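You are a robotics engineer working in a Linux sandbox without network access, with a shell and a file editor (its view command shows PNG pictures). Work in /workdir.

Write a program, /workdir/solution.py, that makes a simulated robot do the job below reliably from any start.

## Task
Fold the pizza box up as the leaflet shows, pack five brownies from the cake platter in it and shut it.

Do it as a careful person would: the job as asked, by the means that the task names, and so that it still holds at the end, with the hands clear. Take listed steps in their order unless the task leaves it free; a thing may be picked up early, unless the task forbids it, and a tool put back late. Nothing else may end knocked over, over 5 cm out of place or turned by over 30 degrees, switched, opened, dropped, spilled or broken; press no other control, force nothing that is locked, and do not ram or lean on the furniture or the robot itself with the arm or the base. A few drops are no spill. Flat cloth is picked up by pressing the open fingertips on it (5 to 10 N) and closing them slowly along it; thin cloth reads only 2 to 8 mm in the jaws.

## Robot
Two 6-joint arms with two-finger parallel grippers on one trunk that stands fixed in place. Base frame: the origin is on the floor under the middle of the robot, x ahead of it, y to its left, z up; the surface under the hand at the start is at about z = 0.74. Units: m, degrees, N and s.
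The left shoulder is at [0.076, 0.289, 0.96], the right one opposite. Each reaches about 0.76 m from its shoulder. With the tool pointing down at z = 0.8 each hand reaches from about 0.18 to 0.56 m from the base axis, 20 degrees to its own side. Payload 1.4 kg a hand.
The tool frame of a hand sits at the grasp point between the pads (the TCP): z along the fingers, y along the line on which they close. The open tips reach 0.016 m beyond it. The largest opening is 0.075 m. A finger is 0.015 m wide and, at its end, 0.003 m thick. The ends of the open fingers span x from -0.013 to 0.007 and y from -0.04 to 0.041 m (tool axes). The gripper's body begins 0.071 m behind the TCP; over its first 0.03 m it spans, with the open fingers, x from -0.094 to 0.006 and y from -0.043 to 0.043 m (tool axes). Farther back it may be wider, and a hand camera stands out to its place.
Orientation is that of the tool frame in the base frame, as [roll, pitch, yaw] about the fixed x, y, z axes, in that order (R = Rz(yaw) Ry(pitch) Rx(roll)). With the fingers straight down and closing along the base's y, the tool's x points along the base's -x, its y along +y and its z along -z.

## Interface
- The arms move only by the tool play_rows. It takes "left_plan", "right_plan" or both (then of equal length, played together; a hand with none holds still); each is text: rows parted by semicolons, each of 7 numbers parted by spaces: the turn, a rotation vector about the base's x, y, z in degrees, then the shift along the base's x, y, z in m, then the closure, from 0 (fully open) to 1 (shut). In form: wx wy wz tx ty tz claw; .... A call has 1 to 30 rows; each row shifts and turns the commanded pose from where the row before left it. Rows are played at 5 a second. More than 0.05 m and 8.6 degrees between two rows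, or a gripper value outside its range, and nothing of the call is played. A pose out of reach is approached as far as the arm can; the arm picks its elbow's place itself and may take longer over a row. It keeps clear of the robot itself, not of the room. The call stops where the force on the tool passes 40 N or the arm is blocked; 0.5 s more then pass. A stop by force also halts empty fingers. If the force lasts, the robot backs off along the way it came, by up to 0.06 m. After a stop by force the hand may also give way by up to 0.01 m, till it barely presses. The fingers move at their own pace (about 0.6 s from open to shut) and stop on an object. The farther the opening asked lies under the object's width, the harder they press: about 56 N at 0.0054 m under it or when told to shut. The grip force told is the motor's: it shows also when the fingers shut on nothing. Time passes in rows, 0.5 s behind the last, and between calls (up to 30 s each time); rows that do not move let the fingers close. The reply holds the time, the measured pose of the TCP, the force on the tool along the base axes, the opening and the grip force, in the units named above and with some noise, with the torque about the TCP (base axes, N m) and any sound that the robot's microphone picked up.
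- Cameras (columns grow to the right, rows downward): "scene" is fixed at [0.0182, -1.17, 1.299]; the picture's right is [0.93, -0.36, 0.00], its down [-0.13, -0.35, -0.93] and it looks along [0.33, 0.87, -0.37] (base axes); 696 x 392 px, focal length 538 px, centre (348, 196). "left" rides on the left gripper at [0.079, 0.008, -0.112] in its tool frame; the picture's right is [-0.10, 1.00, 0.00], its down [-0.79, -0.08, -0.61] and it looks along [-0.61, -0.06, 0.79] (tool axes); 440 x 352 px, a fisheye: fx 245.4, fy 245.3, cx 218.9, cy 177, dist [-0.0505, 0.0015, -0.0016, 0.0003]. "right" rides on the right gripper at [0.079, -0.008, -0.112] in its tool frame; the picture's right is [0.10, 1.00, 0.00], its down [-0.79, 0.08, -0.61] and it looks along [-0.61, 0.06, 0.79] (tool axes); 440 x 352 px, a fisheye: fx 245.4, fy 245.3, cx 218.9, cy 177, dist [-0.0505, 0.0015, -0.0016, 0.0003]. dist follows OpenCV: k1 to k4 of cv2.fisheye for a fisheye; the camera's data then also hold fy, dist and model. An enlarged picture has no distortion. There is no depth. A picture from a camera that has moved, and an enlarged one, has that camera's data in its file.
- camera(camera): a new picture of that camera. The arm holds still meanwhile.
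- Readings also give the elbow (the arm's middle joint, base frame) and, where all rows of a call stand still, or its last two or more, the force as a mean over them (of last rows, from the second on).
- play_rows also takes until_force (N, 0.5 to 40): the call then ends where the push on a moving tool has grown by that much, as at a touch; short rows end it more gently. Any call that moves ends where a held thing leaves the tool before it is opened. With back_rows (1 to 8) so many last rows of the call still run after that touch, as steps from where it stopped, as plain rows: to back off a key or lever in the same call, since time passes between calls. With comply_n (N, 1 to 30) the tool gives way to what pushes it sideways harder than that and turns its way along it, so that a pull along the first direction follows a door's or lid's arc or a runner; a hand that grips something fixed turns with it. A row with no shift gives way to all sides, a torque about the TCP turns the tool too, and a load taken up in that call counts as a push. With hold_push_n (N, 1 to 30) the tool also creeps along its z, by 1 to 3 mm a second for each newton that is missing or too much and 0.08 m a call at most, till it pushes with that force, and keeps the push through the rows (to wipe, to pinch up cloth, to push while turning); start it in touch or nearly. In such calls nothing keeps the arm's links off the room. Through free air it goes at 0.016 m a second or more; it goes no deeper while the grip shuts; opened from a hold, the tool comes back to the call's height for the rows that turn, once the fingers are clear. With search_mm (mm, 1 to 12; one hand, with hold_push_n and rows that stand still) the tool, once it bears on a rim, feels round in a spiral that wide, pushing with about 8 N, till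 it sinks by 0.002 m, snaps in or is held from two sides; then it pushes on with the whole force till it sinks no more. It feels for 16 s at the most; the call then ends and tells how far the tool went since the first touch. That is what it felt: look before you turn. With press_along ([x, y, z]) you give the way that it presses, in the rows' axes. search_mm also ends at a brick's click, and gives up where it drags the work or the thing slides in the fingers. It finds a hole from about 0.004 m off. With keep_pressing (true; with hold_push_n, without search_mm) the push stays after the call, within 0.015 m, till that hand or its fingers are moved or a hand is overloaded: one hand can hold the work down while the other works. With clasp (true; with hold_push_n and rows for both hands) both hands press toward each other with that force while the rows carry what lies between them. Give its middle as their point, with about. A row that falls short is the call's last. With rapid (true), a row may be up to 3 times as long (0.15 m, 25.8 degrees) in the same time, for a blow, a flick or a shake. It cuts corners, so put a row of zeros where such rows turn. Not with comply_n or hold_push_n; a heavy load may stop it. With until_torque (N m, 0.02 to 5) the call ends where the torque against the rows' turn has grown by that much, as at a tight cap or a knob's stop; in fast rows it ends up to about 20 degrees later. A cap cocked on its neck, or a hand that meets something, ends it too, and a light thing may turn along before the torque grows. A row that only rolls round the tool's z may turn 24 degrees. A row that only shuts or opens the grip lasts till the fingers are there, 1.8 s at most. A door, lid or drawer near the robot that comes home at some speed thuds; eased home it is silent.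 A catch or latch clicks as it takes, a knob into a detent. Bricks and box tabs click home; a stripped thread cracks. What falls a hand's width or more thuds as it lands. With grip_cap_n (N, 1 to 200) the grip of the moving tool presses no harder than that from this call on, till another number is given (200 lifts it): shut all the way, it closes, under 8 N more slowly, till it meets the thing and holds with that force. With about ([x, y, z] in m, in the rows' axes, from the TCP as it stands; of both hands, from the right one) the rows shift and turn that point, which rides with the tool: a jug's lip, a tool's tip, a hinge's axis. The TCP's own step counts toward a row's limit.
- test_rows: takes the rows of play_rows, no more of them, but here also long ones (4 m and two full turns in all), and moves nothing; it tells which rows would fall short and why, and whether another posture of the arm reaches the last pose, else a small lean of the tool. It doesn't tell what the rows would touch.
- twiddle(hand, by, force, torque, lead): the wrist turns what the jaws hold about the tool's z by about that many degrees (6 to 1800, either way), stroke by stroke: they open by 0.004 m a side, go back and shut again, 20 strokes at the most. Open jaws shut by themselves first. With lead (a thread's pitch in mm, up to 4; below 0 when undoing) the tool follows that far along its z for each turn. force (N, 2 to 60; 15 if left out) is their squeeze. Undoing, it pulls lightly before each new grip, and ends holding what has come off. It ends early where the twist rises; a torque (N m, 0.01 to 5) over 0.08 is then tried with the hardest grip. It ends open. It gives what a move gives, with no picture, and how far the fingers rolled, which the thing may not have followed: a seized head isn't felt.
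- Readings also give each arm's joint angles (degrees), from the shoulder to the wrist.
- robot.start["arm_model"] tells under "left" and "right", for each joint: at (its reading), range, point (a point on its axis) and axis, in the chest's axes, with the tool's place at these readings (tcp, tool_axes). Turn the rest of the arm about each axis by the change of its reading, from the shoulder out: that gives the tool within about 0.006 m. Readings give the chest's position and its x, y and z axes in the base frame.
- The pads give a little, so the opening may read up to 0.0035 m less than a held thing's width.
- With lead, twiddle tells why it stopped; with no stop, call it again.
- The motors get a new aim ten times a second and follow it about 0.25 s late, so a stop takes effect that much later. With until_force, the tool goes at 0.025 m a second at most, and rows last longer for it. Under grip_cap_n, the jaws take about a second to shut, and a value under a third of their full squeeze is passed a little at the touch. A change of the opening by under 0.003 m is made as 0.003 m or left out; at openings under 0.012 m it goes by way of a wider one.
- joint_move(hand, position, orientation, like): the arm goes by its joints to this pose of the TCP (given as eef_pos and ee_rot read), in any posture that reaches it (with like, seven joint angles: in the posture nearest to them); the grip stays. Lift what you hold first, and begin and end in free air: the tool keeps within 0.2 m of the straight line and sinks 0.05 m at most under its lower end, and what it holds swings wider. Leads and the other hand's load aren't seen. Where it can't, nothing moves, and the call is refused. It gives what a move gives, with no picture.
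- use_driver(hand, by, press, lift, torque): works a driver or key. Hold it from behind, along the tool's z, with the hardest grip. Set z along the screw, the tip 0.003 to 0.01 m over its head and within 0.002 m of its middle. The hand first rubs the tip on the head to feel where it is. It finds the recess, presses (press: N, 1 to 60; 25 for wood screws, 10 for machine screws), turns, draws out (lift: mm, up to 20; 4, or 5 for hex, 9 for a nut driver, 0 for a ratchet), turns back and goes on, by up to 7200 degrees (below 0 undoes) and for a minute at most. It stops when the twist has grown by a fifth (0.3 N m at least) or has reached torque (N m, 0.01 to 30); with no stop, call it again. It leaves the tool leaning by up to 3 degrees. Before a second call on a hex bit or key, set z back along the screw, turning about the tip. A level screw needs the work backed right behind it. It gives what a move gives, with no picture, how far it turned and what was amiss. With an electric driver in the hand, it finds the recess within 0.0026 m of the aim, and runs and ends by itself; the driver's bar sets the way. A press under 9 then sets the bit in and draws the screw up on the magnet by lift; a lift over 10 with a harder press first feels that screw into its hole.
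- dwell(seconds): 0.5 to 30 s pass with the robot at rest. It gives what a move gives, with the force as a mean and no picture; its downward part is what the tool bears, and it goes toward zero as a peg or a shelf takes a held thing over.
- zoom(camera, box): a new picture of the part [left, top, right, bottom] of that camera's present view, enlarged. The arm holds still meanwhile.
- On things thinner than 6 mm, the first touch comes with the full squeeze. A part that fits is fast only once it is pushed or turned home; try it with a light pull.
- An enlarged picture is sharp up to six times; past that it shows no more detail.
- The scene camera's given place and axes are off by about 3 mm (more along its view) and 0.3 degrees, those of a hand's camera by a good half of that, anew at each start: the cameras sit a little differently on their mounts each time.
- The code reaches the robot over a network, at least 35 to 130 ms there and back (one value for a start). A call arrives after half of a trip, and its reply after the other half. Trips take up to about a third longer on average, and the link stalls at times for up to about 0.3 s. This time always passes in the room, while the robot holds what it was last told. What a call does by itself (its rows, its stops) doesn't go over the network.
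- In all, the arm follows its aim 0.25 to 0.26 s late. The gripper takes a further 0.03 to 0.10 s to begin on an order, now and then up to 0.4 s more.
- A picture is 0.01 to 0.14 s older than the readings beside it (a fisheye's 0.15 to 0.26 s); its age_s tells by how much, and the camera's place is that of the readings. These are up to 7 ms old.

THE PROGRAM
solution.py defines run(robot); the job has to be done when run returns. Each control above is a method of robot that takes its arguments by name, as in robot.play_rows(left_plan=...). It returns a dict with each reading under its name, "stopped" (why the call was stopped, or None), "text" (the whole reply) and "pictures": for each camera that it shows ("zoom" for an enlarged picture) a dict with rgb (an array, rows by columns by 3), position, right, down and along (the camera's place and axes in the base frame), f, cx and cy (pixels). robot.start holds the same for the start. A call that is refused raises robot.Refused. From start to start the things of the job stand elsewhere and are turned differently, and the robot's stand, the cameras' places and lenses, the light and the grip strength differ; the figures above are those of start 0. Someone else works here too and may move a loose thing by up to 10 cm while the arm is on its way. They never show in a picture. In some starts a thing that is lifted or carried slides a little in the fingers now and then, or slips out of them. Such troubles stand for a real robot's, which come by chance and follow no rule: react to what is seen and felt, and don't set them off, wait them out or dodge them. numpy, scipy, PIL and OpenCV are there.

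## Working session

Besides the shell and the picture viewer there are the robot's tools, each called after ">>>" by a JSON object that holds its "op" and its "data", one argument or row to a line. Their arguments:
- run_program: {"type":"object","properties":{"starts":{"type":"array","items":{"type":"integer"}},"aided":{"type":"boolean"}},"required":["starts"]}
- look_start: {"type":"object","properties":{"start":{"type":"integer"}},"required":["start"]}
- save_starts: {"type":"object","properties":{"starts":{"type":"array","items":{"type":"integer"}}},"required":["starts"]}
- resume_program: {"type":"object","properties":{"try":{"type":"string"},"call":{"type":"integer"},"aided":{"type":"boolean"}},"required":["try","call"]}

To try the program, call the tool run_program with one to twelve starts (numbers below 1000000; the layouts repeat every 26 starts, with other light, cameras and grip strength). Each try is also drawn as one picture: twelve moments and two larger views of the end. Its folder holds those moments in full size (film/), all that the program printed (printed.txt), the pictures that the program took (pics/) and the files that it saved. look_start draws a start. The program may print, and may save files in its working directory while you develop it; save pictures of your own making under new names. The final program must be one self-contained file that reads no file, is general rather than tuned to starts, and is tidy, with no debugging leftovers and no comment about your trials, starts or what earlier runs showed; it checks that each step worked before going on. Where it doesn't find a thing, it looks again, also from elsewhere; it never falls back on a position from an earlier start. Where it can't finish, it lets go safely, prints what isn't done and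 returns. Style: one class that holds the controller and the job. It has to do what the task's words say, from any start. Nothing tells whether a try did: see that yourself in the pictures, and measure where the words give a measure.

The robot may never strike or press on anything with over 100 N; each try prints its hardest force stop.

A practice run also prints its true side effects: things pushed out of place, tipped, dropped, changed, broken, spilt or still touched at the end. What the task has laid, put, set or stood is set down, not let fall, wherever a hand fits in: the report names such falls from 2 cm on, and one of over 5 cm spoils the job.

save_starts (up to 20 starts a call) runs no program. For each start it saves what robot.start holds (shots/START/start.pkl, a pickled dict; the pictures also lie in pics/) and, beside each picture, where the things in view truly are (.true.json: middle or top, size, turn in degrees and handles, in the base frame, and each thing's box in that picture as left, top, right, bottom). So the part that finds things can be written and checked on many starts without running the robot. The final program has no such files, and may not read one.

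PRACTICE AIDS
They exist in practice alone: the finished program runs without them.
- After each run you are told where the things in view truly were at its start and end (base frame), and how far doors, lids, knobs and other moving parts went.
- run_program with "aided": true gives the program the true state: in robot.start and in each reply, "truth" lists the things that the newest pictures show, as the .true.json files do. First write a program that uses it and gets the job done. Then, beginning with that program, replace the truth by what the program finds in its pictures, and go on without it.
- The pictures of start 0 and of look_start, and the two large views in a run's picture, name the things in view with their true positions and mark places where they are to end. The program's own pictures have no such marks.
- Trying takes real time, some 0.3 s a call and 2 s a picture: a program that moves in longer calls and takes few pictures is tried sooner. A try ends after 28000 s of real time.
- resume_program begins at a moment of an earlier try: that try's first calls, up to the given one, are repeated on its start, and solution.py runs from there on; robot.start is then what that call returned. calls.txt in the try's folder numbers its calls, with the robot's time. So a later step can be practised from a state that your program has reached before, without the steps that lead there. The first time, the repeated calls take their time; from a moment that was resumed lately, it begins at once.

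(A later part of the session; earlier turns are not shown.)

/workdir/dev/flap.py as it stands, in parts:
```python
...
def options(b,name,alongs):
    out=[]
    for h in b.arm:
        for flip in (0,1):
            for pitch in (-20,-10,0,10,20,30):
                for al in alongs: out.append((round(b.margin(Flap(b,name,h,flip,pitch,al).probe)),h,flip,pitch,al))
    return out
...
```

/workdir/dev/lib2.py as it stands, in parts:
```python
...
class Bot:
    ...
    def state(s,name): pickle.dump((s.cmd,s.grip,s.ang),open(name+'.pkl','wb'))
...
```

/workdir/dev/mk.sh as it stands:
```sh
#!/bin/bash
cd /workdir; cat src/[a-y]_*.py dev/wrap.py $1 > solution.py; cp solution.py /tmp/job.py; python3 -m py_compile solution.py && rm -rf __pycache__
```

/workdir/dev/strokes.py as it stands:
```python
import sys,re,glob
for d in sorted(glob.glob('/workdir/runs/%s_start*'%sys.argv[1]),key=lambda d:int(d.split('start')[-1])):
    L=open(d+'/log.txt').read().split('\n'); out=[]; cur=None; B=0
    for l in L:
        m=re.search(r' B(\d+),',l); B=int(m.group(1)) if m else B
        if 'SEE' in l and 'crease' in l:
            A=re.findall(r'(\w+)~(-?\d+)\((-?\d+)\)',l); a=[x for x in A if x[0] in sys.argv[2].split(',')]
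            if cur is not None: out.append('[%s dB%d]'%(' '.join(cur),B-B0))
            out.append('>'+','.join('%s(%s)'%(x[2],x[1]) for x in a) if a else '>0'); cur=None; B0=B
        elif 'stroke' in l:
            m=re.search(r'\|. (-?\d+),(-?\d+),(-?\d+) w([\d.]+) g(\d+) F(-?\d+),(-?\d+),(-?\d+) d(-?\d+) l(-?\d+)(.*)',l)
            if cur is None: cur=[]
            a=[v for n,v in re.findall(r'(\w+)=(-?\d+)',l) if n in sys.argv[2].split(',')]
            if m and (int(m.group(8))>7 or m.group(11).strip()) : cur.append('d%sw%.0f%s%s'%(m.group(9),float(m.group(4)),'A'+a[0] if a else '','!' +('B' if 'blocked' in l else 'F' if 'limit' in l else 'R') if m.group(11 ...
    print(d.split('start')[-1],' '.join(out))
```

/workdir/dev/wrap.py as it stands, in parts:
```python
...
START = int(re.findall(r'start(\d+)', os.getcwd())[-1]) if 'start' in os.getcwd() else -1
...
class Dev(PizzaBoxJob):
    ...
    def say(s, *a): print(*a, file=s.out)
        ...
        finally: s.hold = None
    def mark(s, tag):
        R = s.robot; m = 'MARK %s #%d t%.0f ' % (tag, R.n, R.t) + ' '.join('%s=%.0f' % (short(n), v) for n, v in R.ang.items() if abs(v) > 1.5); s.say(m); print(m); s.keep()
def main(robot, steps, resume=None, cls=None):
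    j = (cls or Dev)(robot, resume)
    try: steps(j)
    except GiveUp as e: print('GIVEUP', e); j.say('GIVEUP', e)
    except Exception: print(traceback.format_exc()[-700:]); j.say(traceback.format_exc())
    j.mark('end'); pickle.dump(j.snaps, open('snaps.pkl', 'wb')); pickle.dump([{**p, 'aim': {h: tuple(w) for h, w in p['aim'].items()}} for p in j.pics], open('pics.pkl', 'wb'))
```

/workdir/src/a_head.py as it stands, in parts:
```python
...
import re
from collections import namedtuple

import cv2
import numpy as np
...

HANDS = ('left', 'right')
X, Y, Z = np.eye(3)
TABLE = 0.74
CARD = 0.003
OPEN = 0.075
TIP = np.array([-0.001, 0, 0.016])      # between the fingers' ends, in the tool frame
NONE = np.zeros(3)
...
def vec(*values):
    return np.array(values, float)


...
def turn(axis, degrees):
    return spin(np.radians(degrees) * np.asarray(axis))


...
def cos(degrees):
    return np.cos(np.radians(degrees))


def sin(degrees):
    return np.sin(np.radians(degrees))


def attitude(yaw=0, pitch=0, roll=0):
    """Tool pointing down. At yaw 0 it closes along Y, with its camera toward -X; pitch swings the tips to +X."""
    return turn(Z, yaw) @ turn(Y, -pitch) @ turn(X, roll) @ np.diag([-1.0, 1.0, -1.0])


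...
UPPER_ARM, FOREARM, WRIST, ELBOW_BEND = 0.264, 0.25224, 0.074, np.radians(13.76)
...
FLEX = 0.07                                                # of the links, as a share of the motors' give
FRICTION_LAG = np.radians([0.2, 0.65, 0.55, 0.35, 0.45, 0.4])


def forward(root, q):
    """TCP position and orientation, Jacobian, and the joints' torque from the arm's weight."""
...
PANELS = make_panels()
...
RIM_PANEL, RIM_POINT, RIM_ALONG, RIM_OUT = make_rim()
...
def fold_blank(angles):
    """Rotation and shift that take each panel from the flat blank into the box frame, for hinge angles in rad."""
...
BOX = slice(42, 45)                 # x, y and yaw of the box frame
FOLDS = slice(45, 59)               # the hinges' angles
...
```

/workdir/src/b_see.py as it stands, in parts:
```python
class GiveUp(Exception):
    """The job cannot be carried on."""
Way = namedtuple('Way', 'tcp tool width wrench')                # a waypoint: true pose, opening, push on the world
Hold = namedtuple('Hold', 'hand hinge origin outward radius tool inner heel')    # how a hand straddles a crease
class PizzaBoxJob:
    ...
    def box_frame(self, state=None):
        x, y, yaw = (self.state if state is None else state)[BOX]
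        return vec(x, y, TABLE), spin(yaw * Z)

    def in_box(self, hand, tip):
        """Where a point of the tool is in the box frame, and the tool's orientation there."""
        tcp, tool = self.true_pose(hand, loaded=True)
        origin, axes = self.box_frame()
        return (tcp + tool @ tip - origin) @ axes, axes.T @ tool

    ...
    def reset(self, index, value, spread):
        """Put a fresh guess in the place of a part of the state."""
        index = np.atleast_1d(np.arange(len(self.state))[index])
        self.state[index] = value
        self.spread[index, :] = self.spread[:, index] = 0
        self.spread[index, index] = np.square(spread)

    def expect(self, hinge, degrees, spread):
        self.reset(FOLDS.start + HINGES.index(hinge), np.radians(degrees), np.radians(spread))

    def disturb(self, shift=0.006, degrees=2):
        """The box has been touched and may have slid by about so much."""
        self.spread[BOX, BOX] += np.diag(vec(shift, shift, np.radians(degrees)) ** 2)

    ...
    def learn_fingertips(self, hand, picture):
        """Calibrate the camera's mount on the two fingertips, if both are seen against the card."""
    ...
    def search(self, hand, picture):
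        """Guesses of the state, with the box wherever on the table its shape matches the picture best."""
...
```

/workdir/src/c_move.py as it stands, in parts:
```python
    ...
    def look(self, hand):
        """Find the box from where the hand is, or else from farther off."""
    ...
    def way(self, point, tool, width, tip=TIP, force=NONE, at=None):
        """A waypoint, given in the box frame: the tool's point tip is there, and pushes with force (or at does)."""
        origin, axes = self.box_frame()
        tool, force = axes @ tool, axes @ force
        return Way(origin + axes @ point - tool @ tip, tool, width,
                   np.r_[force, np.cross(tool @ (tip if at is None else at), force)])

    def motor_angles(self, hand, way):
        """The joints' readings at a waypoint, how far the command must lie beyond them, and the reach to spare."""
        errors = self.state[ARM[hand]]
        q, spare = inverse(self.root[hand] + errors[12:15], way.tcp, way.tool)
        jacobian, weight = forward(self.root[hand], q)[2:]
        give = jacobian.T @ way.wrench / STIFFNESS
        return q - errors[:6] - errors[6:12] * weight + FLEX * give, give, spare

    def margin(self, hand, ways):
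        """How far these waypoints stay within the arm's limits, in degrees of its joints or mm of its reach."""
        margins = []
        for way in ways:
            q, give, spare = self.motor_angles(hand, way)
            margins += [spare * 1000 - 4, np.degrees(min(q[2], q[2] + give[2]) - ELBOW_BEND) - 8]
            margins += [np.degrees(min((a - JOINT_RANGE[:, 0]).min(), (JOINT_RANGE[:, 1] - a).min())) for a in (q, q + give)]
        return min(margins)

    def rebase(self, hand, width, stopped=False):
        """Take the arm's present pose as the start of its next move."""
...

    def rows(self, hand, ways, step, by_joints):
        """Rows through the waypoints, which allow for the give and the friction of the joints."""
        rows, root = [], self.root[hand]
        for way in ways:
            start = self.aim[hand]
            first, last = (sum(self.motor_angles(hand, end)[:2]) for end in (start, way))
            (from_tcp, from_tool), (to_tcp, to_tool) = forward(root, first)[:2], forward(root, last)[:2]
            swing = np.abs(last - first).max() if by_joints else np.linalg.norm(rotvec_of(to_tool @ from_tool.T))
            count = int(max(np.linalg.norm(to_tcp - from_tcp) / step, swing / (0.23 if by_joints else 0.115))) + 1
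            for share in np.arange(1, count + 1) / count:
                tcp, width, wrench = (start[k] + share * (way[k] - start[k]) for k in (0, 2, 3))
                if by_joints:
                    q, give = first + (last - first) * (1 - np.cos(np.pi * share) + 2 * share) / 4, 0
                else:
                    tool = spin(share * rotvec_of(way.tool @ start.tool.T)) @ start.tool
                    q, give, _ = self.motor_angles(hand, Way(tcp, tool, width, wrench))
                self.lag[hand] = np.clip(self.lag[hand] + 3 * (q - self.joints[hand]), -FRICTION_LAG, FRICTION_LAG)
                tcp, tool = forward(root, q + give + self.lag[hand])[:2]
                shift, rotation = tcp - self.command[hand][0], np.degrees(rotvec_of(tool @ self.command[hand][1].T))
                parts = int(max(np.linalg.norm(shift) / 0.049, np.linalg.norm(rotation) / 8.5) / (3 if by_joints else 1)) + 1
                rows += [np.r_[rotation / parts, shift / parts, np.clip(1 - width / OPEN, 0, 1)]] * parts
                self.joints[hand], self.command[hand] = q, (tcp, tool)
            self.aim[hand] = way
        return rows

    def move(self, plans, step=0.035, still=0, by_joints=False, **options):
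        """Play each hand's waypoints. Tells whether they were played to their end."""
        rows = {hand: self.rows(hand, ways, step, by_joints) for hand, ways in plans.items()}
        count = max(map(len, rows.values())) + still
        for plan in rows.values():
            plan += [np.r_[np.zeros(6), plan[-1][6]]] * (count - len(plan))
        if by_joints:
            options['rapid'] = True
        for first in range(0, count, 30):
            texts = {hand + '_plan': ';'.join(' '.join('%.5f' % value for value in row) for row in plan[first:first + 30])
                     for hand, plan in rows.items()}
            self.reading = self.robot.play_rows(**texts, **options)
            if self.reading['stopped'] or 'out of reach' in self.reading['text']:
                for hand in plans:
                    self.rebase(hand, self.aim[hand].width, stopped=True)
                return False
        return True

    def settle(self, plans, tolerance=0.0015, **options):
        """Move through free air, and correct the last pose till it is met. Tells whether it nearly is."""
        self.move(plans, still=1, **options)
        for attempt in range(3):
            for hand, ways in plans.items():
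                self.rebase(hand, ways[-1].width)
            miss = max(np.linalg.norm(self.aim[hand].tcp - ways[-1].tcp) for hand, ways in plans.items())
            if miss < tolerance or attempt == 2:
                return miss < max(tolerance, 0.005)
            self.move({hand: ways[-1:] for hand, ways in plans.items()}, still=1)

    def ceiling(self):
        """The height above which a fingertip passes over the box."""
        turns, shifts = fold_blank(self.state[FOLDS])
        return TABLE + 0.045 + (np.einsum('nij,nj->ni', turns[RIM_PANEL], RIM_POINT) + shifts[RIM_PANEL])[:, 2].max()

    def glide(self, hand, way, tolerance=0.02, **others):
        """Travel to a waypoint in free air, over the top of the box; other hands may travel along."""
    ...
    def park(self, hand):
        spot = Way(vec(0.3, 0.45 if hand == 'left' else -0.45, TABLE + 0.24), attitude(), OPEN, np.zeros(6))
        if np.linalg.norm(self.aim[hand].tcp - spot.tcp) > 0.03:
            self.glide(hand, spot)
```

```bash
cd /workdir
python3 - <<'E'
p='/workdir/src/c_move.py'; s=open(p).read()
s=s.replace("""            margins += [spare * 1000 - 4, np.degrees(min(q[2], q[2] + give[2]) - ELBOW_BEND) - 8]
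""","""            tcp, tool = forward(self.root[hand], q + give)[:2]
            hull = tcp + HULL * [1, 0.45 + 0.55 * way.width / OPEN, 1] @ tool.T
            clear = np.hypot(np.maximum(hull[:, 0] - TRUNK[0], 0), np.maximum(np.abs(hull[:, 2] - TRUNK[1]) - TRUNK[2], 0))
            margins += [spare * 1000 - 4, np.degrees(min(q[2], q[2] + give[2]) - ELBOW_BEND) - 8, (clear.min() - 0.015) * 1000]
""") if 0 else s
s=s.replace("""            margins += [spare * 1000 - 4, np.degrees(min(q[2], q[2] + give[2]) - ELBOW_BEND) - 8]
""","""            tcp, tool = forward(self.root[hand], q + give)[:2]
            hull = tcp + HULL @ tool.T
            trunk = np.maximum(hull[:, 0] - TRUNK_FRONT, np.maximum(TRUNK_LOW - hull[:, 2], hull[:, 2] - TRUNK_HIGH))
            margins += [spare * 1000 - 4, np.degrees(min(q[2], q[2] + give[2]) - ELBOW_BEND) - 8, trunk.min() * 1000]
""")
s=s.replace("""            miss = max(np.linalg.norm(self.aim[hand].tcp - ways[-1].tcp) for hand, ways in plans.items())
""","""            miss = max(np.linalg.norm((self.aim[hand].tcp - ways[-1].tcp) * weights) for hand, ways in plans.items())
""").replace("def settle(self, plans, tolerance=0.0015, **options):","def settle(self, plans, tolerance=0.002, weights=1, **options):")
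s=s.replace("def move(self, plans, step=0.035, still=0, by_joints=False, **options):","def move(self, plans, step=0.035, still=0, by_joints=False, quick=False, **options):")
s=s.replace("self.rows(hand, ways, step, by_joints) for","self.rows(hand, ways, step, by_joints, quick) for").replace("def rows(self, hand, ways, step, by_joints):","def rows(self, hand, ways, step, by_joints, quick):")
s=s.replace("swing / (0.23 if by_joints else 0.115))) + 1","swing / (0.23 if by_joints else 0.115))) + 1\n            count = 1 if quick else count").replace("(3 if by_joints else 1)","(3 if by_joints or quick else 1)").replace("        if by_joints:\n            options['rapid']","        if by_joints or quick:\n            options['rapid']")
open(p,'w').write(s)
p='/workdir/src/a_head.py'; s=open(p).read()
s=s.replace("""FRICTION_LAG = np.radians([0.2, 0.65, 0.55, 0.35, 0.45, 0.4])
""","""FRICTION_LAG = np.radians([0.2, 0.6, 0.5, 0.3, 0.4, 0.35])
# The robot keeps the commanded hand (these points of it, in the tool frame) away from a ledge of its trunk.
HULL = np.array([[x, side * y, z] for side in (-1, 1) for x, y, z in (
    (0, 0.04, 0.01), (0.005, 0.06, -0.04), (-0.06, 0.06, -0.07), (0.005, 0.06, -0.07), (-0.094, 0.04, -0.1),
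    (0.005, 0.04, -0.11), (0.093, 0.02, -0.112), (0.093, 0.02, -0.14))])
TRUNK_FRONT, TRUNK_LOW, TRUNK_HIGH = 0.167, 0.795, 0.88
""")
open(p,'w').write(s)
E
cat > src/d_job.py <<'E'

    # ------------------------------------------------------------ laying the blank ready

    def survey(self):
        """Find the blank, and calibrate both arms on it from several sides."""
        for hand in HANDS:
            self.reset(BOX, self.search(hand, self.reading['pictures'][hand]), vec(0.03, 0.03, 0.1))
        for hand, side in zip(HANDS, (1, -1)):
            self.park(OTHER[hand])
            middle = self.state[BOX][1] - 0.09
            for x, y, height, yaw, pitch in ((0.3, 0.05, 0.24, 0, -15), (0.33, 0.17, 0.16, -80, 0), (0.36, 0.05, 0.1, 35, 5)):
                self.glide(hand, Way(vec(x, np.clip(middle * side + y, -0.03, 0.35) * side, TABLE + height),
                                     attitude(yaw * side, pitch), OPEN, np.zeros(6)))
                self.learn_fingertips(hand, self.look(hand))
        self.nearest = self.state[BOX][0] - 0.06       # the table is known only where the blank has lain

    def suppose(self, place, function):
        """The function's value if the box stood at this place."""
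        kept = self.state[BOX].copy()
        self.state[BOX] = place
        value = function()
        self.state[BOX] = kept
        return value

    def rim(self):
        """Points on the edges of all panels, in the box frame."""
        turns, shifts = fold_blank(self.state[FOLDS])
        return np.einsum('nij,nj->ni', turns[RIM_PANEL], RIM_POINT) + shifts[RIM_PANEL]

    def arrange(self, margin, enough=3, other_than=None):
        """See to it that the box stands where the function margin is good, on the table and clear of the platter."""
        low = self.rim()
        low = low[low[:, 2] < 0.03]

        def score():
            origin, axes = self.box_frame()
            room = 1000 * min(self.platter_edge - origin[0] - (low @ axes[0]).max(), origin[0] - self.nearest) + 3
            return room if room < 0 else min(room, margin())

        for _ in range(4):
            here = self.state[BOX].copy()
            if other_than is None and score() >= enough:
                return
            places = [vec(x, y, np.radians(yaw)) for x in np.arange(self.nearest + 0.01, self.platter_edge - 0.1, 0.01)
                      for y in (here[1], 0, 0.06, 0.12, 0.17) for yaw in (0, -6, 6)
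                      if other_than is None or abs(x - other_than) > 0.012]
            best = -np.inf, here
            for place in sorted(places, key=lambda place: np.linalg.norm((place - here) * [1, 0.5, 0]) + 0.3 * abs(place[2])):
                best = max(best, (self.suppose(place, score), place), key=lambda pair: pair[0])
                if best[0] > enough + 10:
                    break
            if other_than is None and best[0] < score() + 4:
                break
            self.slide_box(best[1])
            other_than = None
        if score() < -6:
            raise GiveUp('there is no place on the table where the box can be worked on')

    def slide_box(self, place):
        """Slide the box to a place (x, y, yaw) with a finger of each hand on it."""
        start = self.state[BOX].copy()
        across = np.clip(0.34 - (start[0] + place[0]) / 2, -0.04, 0.04)
        spots = {'left': vec(across, 0.13 if self.angle('inner wall') < 3 else 0.04, CARD), 'right': vec(across, -0.24, CARD)}

        def touch(hand, tool, height=0.0, force=NONE):
            return self.way(spots[hand] + height * Z, tool, 0, force=force)

        def ease(hand, yaw, pitch):
            def margin():
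                return self.margin(hand, [touch(hand, attitude(yaw, pitch), force=-12 * Z), touch(hand, attitude(yaw, pitch), 0.1)])
            return min(self.suppose(start, margin), self.suppose(place, margin), 15) - 0.1 * pitch - 0.02 * abs(yaw)

        tools = {hand: attitude(*max(product((0, -20, 20, -40, 40), (0, 10, 20, 30, 40)), key=lambda pair: ease(hand, *pair)))
                 for hand in HANDS}
        self.glide('left', touch('left', tools['left'], 0.025), 0.008, right=touch('right', tools['right'], 0.025))
        self.move({hand: [touch(hand, tools[hand], *step) for step in ((0.014,), (0.007,), (0,), (0, -4 * Z), (0, -9 * Z))]
                   for hand in HANDS})
        spots = {hand: self.in_box(hand, TIP)[0] * [1, 1, 0] + CARD * Z for hand in HANDS}
        count = int(np.linalg.norm((place - start) * [1, 1, 0.25]) / 0.015) + 2
        plans, pulls = {hand: [] for hand in HANDS}, {}
        for share in np.arange(1, count + 1) / count:
            self.state[BOX] = start + share * (place - start)
            for hand in HANDS:
                heading = np.r_[(place - start)[:2], 0] @ self.box_frame()[1] + (place - start)[2] * np.cross(Z, spots[hand])
                pulls[hand] = 5 * heading / (np.linalg.norm(heading) + 0.002)
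                plans[hand].append(touch(hand, tools[hand], force=pulls[hand] - 9 * Z))
        self.move(plans, still=1)
        for _ in range(2):
            short = {hand: (spots[hand] - self.in_box(hand, TIP)[0]) * [1, 1, 0] for hand in HANDS}
            if max(map(np.linalg.norm, short.values())) > 0.004:
                pulls = {hand: pulls[hand] + 200 * short[hand] for hand in HANDS}
                self.move({hand: [touch(hand, tools[hand], force=pulls[hand] - 9 * Z)] for hand in HANDS}, still=1)
        spots = {hand: self.in_box(hand, TIP)[0] * [1, 1, 0] + CARD * Z for hand in HANDS}
        self.settle({hand: [touch(hand, tools[hand], force=-6 * Z), touch(hand, tools[hand], 0.005),
                            touch(hand, tools[hand], 0.11)._replace(width=OPEN)] for hand in HANDS}, 0.02)
        self.disturb(0.01, 3)
        for hand in HANDS:
            self.look(hand)

    # ------------------------------------------------------------ creasing a panel that lies on the table

    def straddle(self, hinge, hand, yaw, pitch, along):
        """A hold with one fingertip inside the crease and the other beyond the panel's edge."""
        panel, tool = PANELS[hinge], attitude(yaw, pitch)
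        return Hold(hand, hinge, panel.hinge + along * np.abs(np.cross(panel.outward, Z)) + CARD * Z, panel.outward,
                    ((panel.outline - panel.hinge) @ panel.outward).max() - 0.003 * (hinge == 'inner wall'),
                    tool, -np.sign(tool[:, 1] @ panel.outward), np.sign(pitch) * 0.006 - 0.001)

    def pinch_way(self, hold, inset, lean, width, press=0, outer=0, lift=0, squeeze=0):
        """The inner fingertip stands inset from the crease and the hand leans inward about it."""
        inner_tip, outer_tip = (vec(hold.heel, side * (width / 2 + 0.001), TIP[2]) for side in (hold.inner, -hold.inner))
        return self.way(hold.origin - inset * hold.outward + lift * Z, turn(np.cross(hold.outward, Z), lean) @ hold.tool,
                        max(width - squeeze, 0), inner_tip, -press * (Z + self.BIAS * (lean > 0) * hold.outward),
                        inner_tip + outer * (outer_tip - inner_tip))

    def pinch_state(self, hold):
        """How far the inner fingertip is inside the crease, and the hand's lean."""
        point, tool = self.in_box(hold.hand, vec(hold.heel, hold.inner * (self.width(hold.hand) / 2 + 0.001), TIP[2]))
        return (hold.origin - point) @ hold.outward, np.degrees(np.arcsin(-hold.inner * tool[2, 1]))

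    def hold_margin(self, hold):
        ways = [self.pinch_way(hold, *pose) for pose in (
            (0.018, -2, OPEN, 20, 0.3), (0.03, 38, 0.05, 11), (0.018, 0, OPEN, 0, 0, 0.012), (0.018, 0, OPEN, 0, 0, 0.07))]
        return min(self.margin(hold.hand, ways), 1000 * (self.platter_edge - ways[2].tcp[0] - 0.045))

    def choose_hold(self, hinge, span, pitches=(0,)):
        """The best hold on a crease within span of its middle, and its margin."""
        yaws = (90, -90) if PANELS[hinge].outward[0] else (0, 180)
        best = -np.inf, None
        for pitch, along, hand, yaw in product(pitches, (0, span, -span), HANDS, yaws):
            hold = self.straddle(hinge, hand, yaw, pitch, along)
            best = max(best, (min(self.hold_margin(hold), 16) - 0.3 * abs(pitch) - 20 * abs(along), hold), key=lambda pair: pair[0])
        return best

    def bearable(self, hold, lean):
        """The hardest push for which the command stays near enough to the tool."""
        ends = [forward(self.root[hold.hand], sum(self.motor_angles(hold.hand, self.pinch_way(hold, 0.025, lean, 0.06, push))[:2]))[0]
                for push in (0, 10)]
        return min(20, 0.084 * 10 / np.linalg.norm(ends[1] - ends[0]))

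    LEAN, SQUEEZE, BIAS, FIRST_SQUEEZE, ROWS = 44, 8, 0.15, 13, 5

    def stroke(self, hold, bend):
        """Pinch the panel's edge and lean the hand, which lifts the panel; then close on it till it is bent so far."""
        hand, angle = hold.hand, max(self.angle(hold.hinge), 0)
        out, rise = hold.radius * cos(angle) + CARD / 2 * sin(angle), hold.radius * sin(angle)
        flat = angle < 4
        inset = min(0.046, (0.0705 if flat else 0.069) - out)
        width, level = min(OPEN, inset + out + 0.014), -2.3 if flat else -0.5
        press, outer = self.bearable(hold, 0), 0.3 * flat
        top = max(lean for lean in range(self.LEAN, 23, -4)
                  if lean < 28 or self.margin(hand, [self.pinch_way(hold, inset, lean, 0.05, self.bearable(hold, lean))]) > 2)
        if not self.settle({hand: [self.pinch_way(hold, inset, level, width, lift=rise + lift) for lift in (0.03, 0.012)]},
                           0.002 + angle / 20000, 0.3 + 0.7 * np.abs(hold.outward), grip_cap_n=200):
            return
        lifts = [*np.linspace(rise + 0.012, 0.008, int(rise / 0.014) + 2)[1:], 0.004, 0]
        going = self.move({hand: [self.pinch_way(hold, inset, level, width, lift=lift) for lift in lifts]
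                           + [self.pinch_way(hold, inset, level, width, share * press, outer) for share in (0.2, 0.45, 0.7, 1)]})
        inset = self.pinch_state(hold)[0]
        angles = np.arange(angle, bend + 1)
        spans, rises = inset + hold.radius * cos(angles), hold.radius * sin(angles)
        chords = np.sqrt(np.maximum(spans ** 2 + rises ** 2 - rise ** 2, 1e-6))
        leans = np.maximum.accumulate(np.degrees(np.arctan2(rises, spans) - np.arctan2(rise, chords)))
        gripped = np.argmax(np.r_[(leans >= top) | (angles - leans > 62), True][:len(angles)]) or len(angles) - 1
        reached = angles[gripped]
        going = going and self.move({hand: [self.pinch_way(hold, inset, level, width if flat else chords[0], press, outer,
                                                           squeeze=0.012 + (width - chords[0]) * flat)] * 4},
                                    grip_cap_n=self.FIRST_SQUEEZE if flat else max(8, self.SQUEEZE))
        top = min(top, max(leans[gripped], 30))
        closing = reached - top > 53 or angle > 45
        last = inset * sin(bend) / sin(bend - top) - 0.001
        ways = []
        for lean in np.arange(1, self.ROWS + 1) * top / self.ROWS:
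            span = max(np.interp(lean, leans[:gripped + 1], chords[:gripped + 1]), last)
            ways.append(self.pinch_way(hold, inset, lean, span, self.bearable(hold, lean), squeeze=min(0.02, span - last)))
        going = going and self.move({hand: ways}, quick=True, grip_cap_n=self.FIRST_SQUEEZE if flat else self.SQUEEZE)
        if going and closing:
            inset, lean = self.pinch_state(hold)
            last, press = inset * sin(bend) / sin(bend - lean) - 0.001, self.bearable(hold, top)
            self.move({hand: [self.pinch_way(hold, inset, top, span, press, squeeze=0.001)
                              for span in [*np.linspace(max(self.width(hand) - 0.005, last), last, 4), last, last, last]]}, grip_cap_n=8)
            reached = bend
        inset, lean = self.pinch_state(hold)
        self.settle({hand: [self.pinch_way(hold, inset, lean, (self.width(hand) + OPEN) / 2, 7), self.pinch_way(hold, inset, lean, OPEN, 4),
                            self.pinch_way(hold, inset, lean, OPEN, lift=0.005), self.pinch_way(hold, inset, 0.6 * lean, OPEN, lift=0.04),
                            self.pinch_way(hold, inset, 0, OPEN, lift=0.09)]}, 0.03, grip_cap_n=200)
        rest = max(0.62 * (reached - 15), angle)
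        self.expect(hold.hinge, (angle + rest) / 2, max((rest - angle) / 3, 6))
        self.disturb()

    def crease(self, hinge, span, goal, bend):
        """Raise a panel stroke by stroke till it stays at goal."""
        hold, idle = None, 0
        for _ in range(12):
            before = self.angle(hinge)
            pitches = (0,) if before < 14 else (0, 10, 20)
            if hold is None or idle == 2 or self.hold_margin(hold) < 0:
                self.arrange(lambda: self.choose_hold(hinge, span, pitches)[0], other_than=self.state[BOX][0] if idle == 2 else None)
                hold, idle = self.choose_hold(hinge, span, pitches)[1], 0
                self.park(OTHER[hold.hand])
                self.glide(hold.hand, self.pinch_way(hold, 0.02, 0, OPEN, lift=0.09))
                self.look(hold.hand)
            self.stroke(hold, bend)
            self.look(hold.hand)
            if self.angle(hinge) > goal:
                return
            idle = idle + 1 if self.angle(hinge) < before + 2.5 else 0
        raise GiveUp('the %s does not stay up' % hinge)
E
python3 - <<'E'
p='/workdir/src/a_head.py'; s=open(p).read()
s=s.replace("from collections import namedtuple\n","from collections import namedtuple\nfrom itertools import product\n").replace("HANDS = ('left', 'right')\n","HANDS = ('left', 'right')\nOTHER = {'left': 'right', 'right': 'left'}\n")
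open(p,'w').write(s)
p='/workdir/src/c_move.py'; s=open(p).read()
s=s.replace("""        turns, shifts = fold_blank(self.state[FOLDS])
        return TABLE + 0.045 + (np.einsum('nij,nj->ni', turns[RIM_PANEL], RIM_POINT) + shifts[RIM_PANEL])[:, 2].max()
""","""        return TABLE + 0.045 + self.rim()[:, 2].max()
""")
open(p,'w').write(s)
p='/workdir/dev/wrap.py'; s=open(p).read()
s=s.replace("""    def mark(s, tag):""","""    def slide_box(s, place):
        s.say('SLIDE to %.0f,%.0f,%.0f' % (place[0] * 1e3, place[1] * 1e3, np.degrees(place[2]))); return super().slide_box(place)
    def survey(s):
        br = s.robot.br; super().survey(); br = br or s.robot.br
        if not hasattr(s, 'platter_edge'): s.platter_edge = np.mean([t['centre'][0] for t in br]) - 0.036 + s.state[BOX][0] - s.robot.box[0]
    def mark(s, tag):""")
open(p,'w').write(s)
E
cat > /tmp/e.py <<'E'
rng=np.random.default_rng(START+1000)
class D(Dev):
    def stroke(s,hold,bend):
        s.SQUEEZE=int(rng.choice([5,8,11])); s.ROWS=int(rng.choice([3,6])); s.FIRST_SQUEEZE=int(rng.choice([9,14]))
        s.say('VAR',short(hold.hinge),hold.hand[0],'p%.0f'%np.degrees(np.arccos(-hold.tool[2,2])),'sq',s.FIRST_SQUEEZE if s.angle(hold.hinge)<4 else s.SQUEEZE,'rows',s.ROWS)
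        return super().stroke(hold,bend)
def steps(j):
    j.survey(); j.mark('survey')
    for h,span,goal,bend in (('far side',0.07,68,138),('near side',0.07,68,138),('flap',0.05,78,160),('far wing',0.04,74,152),('near wing',0.04,74,152)):
        try: j.crease(h,span,goal,bend)
        except GiveUp as e: print(e)
        j.mark(h.replace(' ','_'))
def run(robot): main(robot,steps,cls=D)
E
dev/mk.sh /tmp/e.py; for s in 13 6; do time python3 dev/fake.py $s; grep "SLIDE\|VAR\|Error" /tmp/dry/log.txt | cut -c1-22 | uniq | tr '\n' ';'; done
```

```text
MARK survey #14 t17 
MARK far_side #52 t78 
the near side does not stay up
MARK near_side #181 t268 
MARK flap #235 t352 
the far wing does not stay up
MARK far_wing #374 t549 
the near wing does not stay up
MARK near_wing #503 t731 
MARK end #503 t731 
SLIDE to 435,-120,0;VAR fS r p0 sq 9 rows ;VAR fS r p0 sq 5 rows ;VAR nS r p0 sq 14 rows;SLIDE to 455,170,6;VAR nS l p0 sq 9 rows ;VAR nS l p0 sq 14 rows;SLIDE to 425,170,6;VAR nS l p0 sq 9 rows ;SLIDE to 445,170,6;VAR nS l p0 sq 9 rows ;SLIDE to 425,170,6;VAR nS l p0 sq 14 rows;VAR nS l p0 sq 9 rows ;SLIDE to 445,170,6;VAR nS l p0 sq 5 rows ;VAR nS l p0 sq 8 rows ;VAR FL r p0 sq 9 rows ;VAR FL r p0 sq 11 rows;VAR FL r p0 sq 8 rows ;VAR FL r p0 sq 5 rows ;VAR FL r p0 sq 11 rows;VAR FL r p0 sq 8 rows ;SLIDE to 445,120,0;VAR fW r p0 sq 14 rows;VAR fW r p0 sq 11 rows;VAR fW r p0 sq 5 rows ;SLIDE to 425,120,0;VAR fW r p0 sq 8 rows ;SLIDE to 445,120,0;VAR fW r p0 sq 8 rows ;VAR fW r p0 sq 5 rows ;SLIDE to 425,120,0;VAR fW r p0 sq 11 rows;VAR fW r p0 sq 8 rows ;SLIDE to 445,120,0;VAR fW r p0 sq 11 rows;VAR fW r p0 sq 8 rows ;SLIDE to 425,120,0;VAR fW r p0 sq 8 rows ;VAR nW r p0 sq 9 rows ;VAR nW r p0 sq 14 rows;SLIDE to 445,60,-6;VAR nW r p0 sq 9 rows ;SLIDE to 425,60,-6;VAR nW r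 p0 sq 11 rows;VAR nW r p0 sq 5 rows ;SLIDE to 445,60,-6;VAR nW r p0 sq 5 rows ;SLIDE to 425,60,-6;VAR nW r p0 sq 11 rows;SLIDE to 445,60,-6;VAR nW r p0 sq 8 rows ;MARK survey #14 t18 
MARK far_side #49 t73 
the near side does not stay up
MARK near_side #189 t271 
MARK flap #236 t344 
MARK far_wing #265 t389 
the near wing does not stay up
MARK near_wing #392 t572 
MARK end #392 t572 
VAR fS r p0 sq 9 rows ;VAR fS r p0 sq 5 rows ;SLIDE to 355,0,-6;VAR nS r p0 sq 14 rows;VAR nS r p0 sq 8 rows ;VAR nS r p0 sq 5 rows ;VAR nS r p0 sq 8 rows ;SLIDE to 325,0,6;SLIDE to 355,60,-6;VAR nS r p10 sq 5 rows;SLIDE to 325,60,6;SLIDE to 355,60,-6;VAR nS r p10 sq 11 row;VAR nS r p10 sq 5 rows;SLIDE to 325,60,6;SLIDE to 355,60,-6;VAR nS r p10 sq 8 rows;VAR nS r p10 sq 11 row;VAR FL r p0 sq 9 rows ;VAR FL r p0 sq 8 rows ;VAR FL r p0 sq 5 rows ;VAR FL r p0 sq 11 rows;VAR FL r p0 sq 8 rows ;VAR fW r p0 sq 14 rows;VAR fW r p0 sq 11 rows;VAR fW r p0 sq 5 rows ;VAR fW r p0 sq 8 rows ;SLIDE to 345,170,6;VAR nW r p0 sq 9 rows ;VAR nW r p0 sq 8 rows ;VAR nW r p0 sq 5 rows ;SLIDE to 375,170,0;VAR nW r p0 sq 11 rows;VAR nW r p0 sq 8 rows ;VAR nW r p0 sq 11 rows;SLIDE to 345,170,6;VAR nW l p20 sq 8 rows;SLIDE to 375,170,0;VAR nW r p0 sq 8 rows ;SLIDE to 345,170,6;VAR nW l p20 sq 8 rows;VAR nW l p20 sq 11 row;
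real	0m29.954s
user	0m29.789s
sys	0m0.148s

real	2m41.442s
user	2m41.474s
sys	0m0.108s
```

```bash
cd /workdir; python3 - <<'E'
p='/workdir/src/c_move.py'; s=open(p).read()
s=s.replace("""for a in (q, q + give)]
        return min(margins)""","""for a in (q, q + give)]
            if min(margins) < -10:
                break
        return min(margins)""")
open(p,'w').write(s)
E
dev/mk.sh /tmp/e.py
```

```text
(no output)
```

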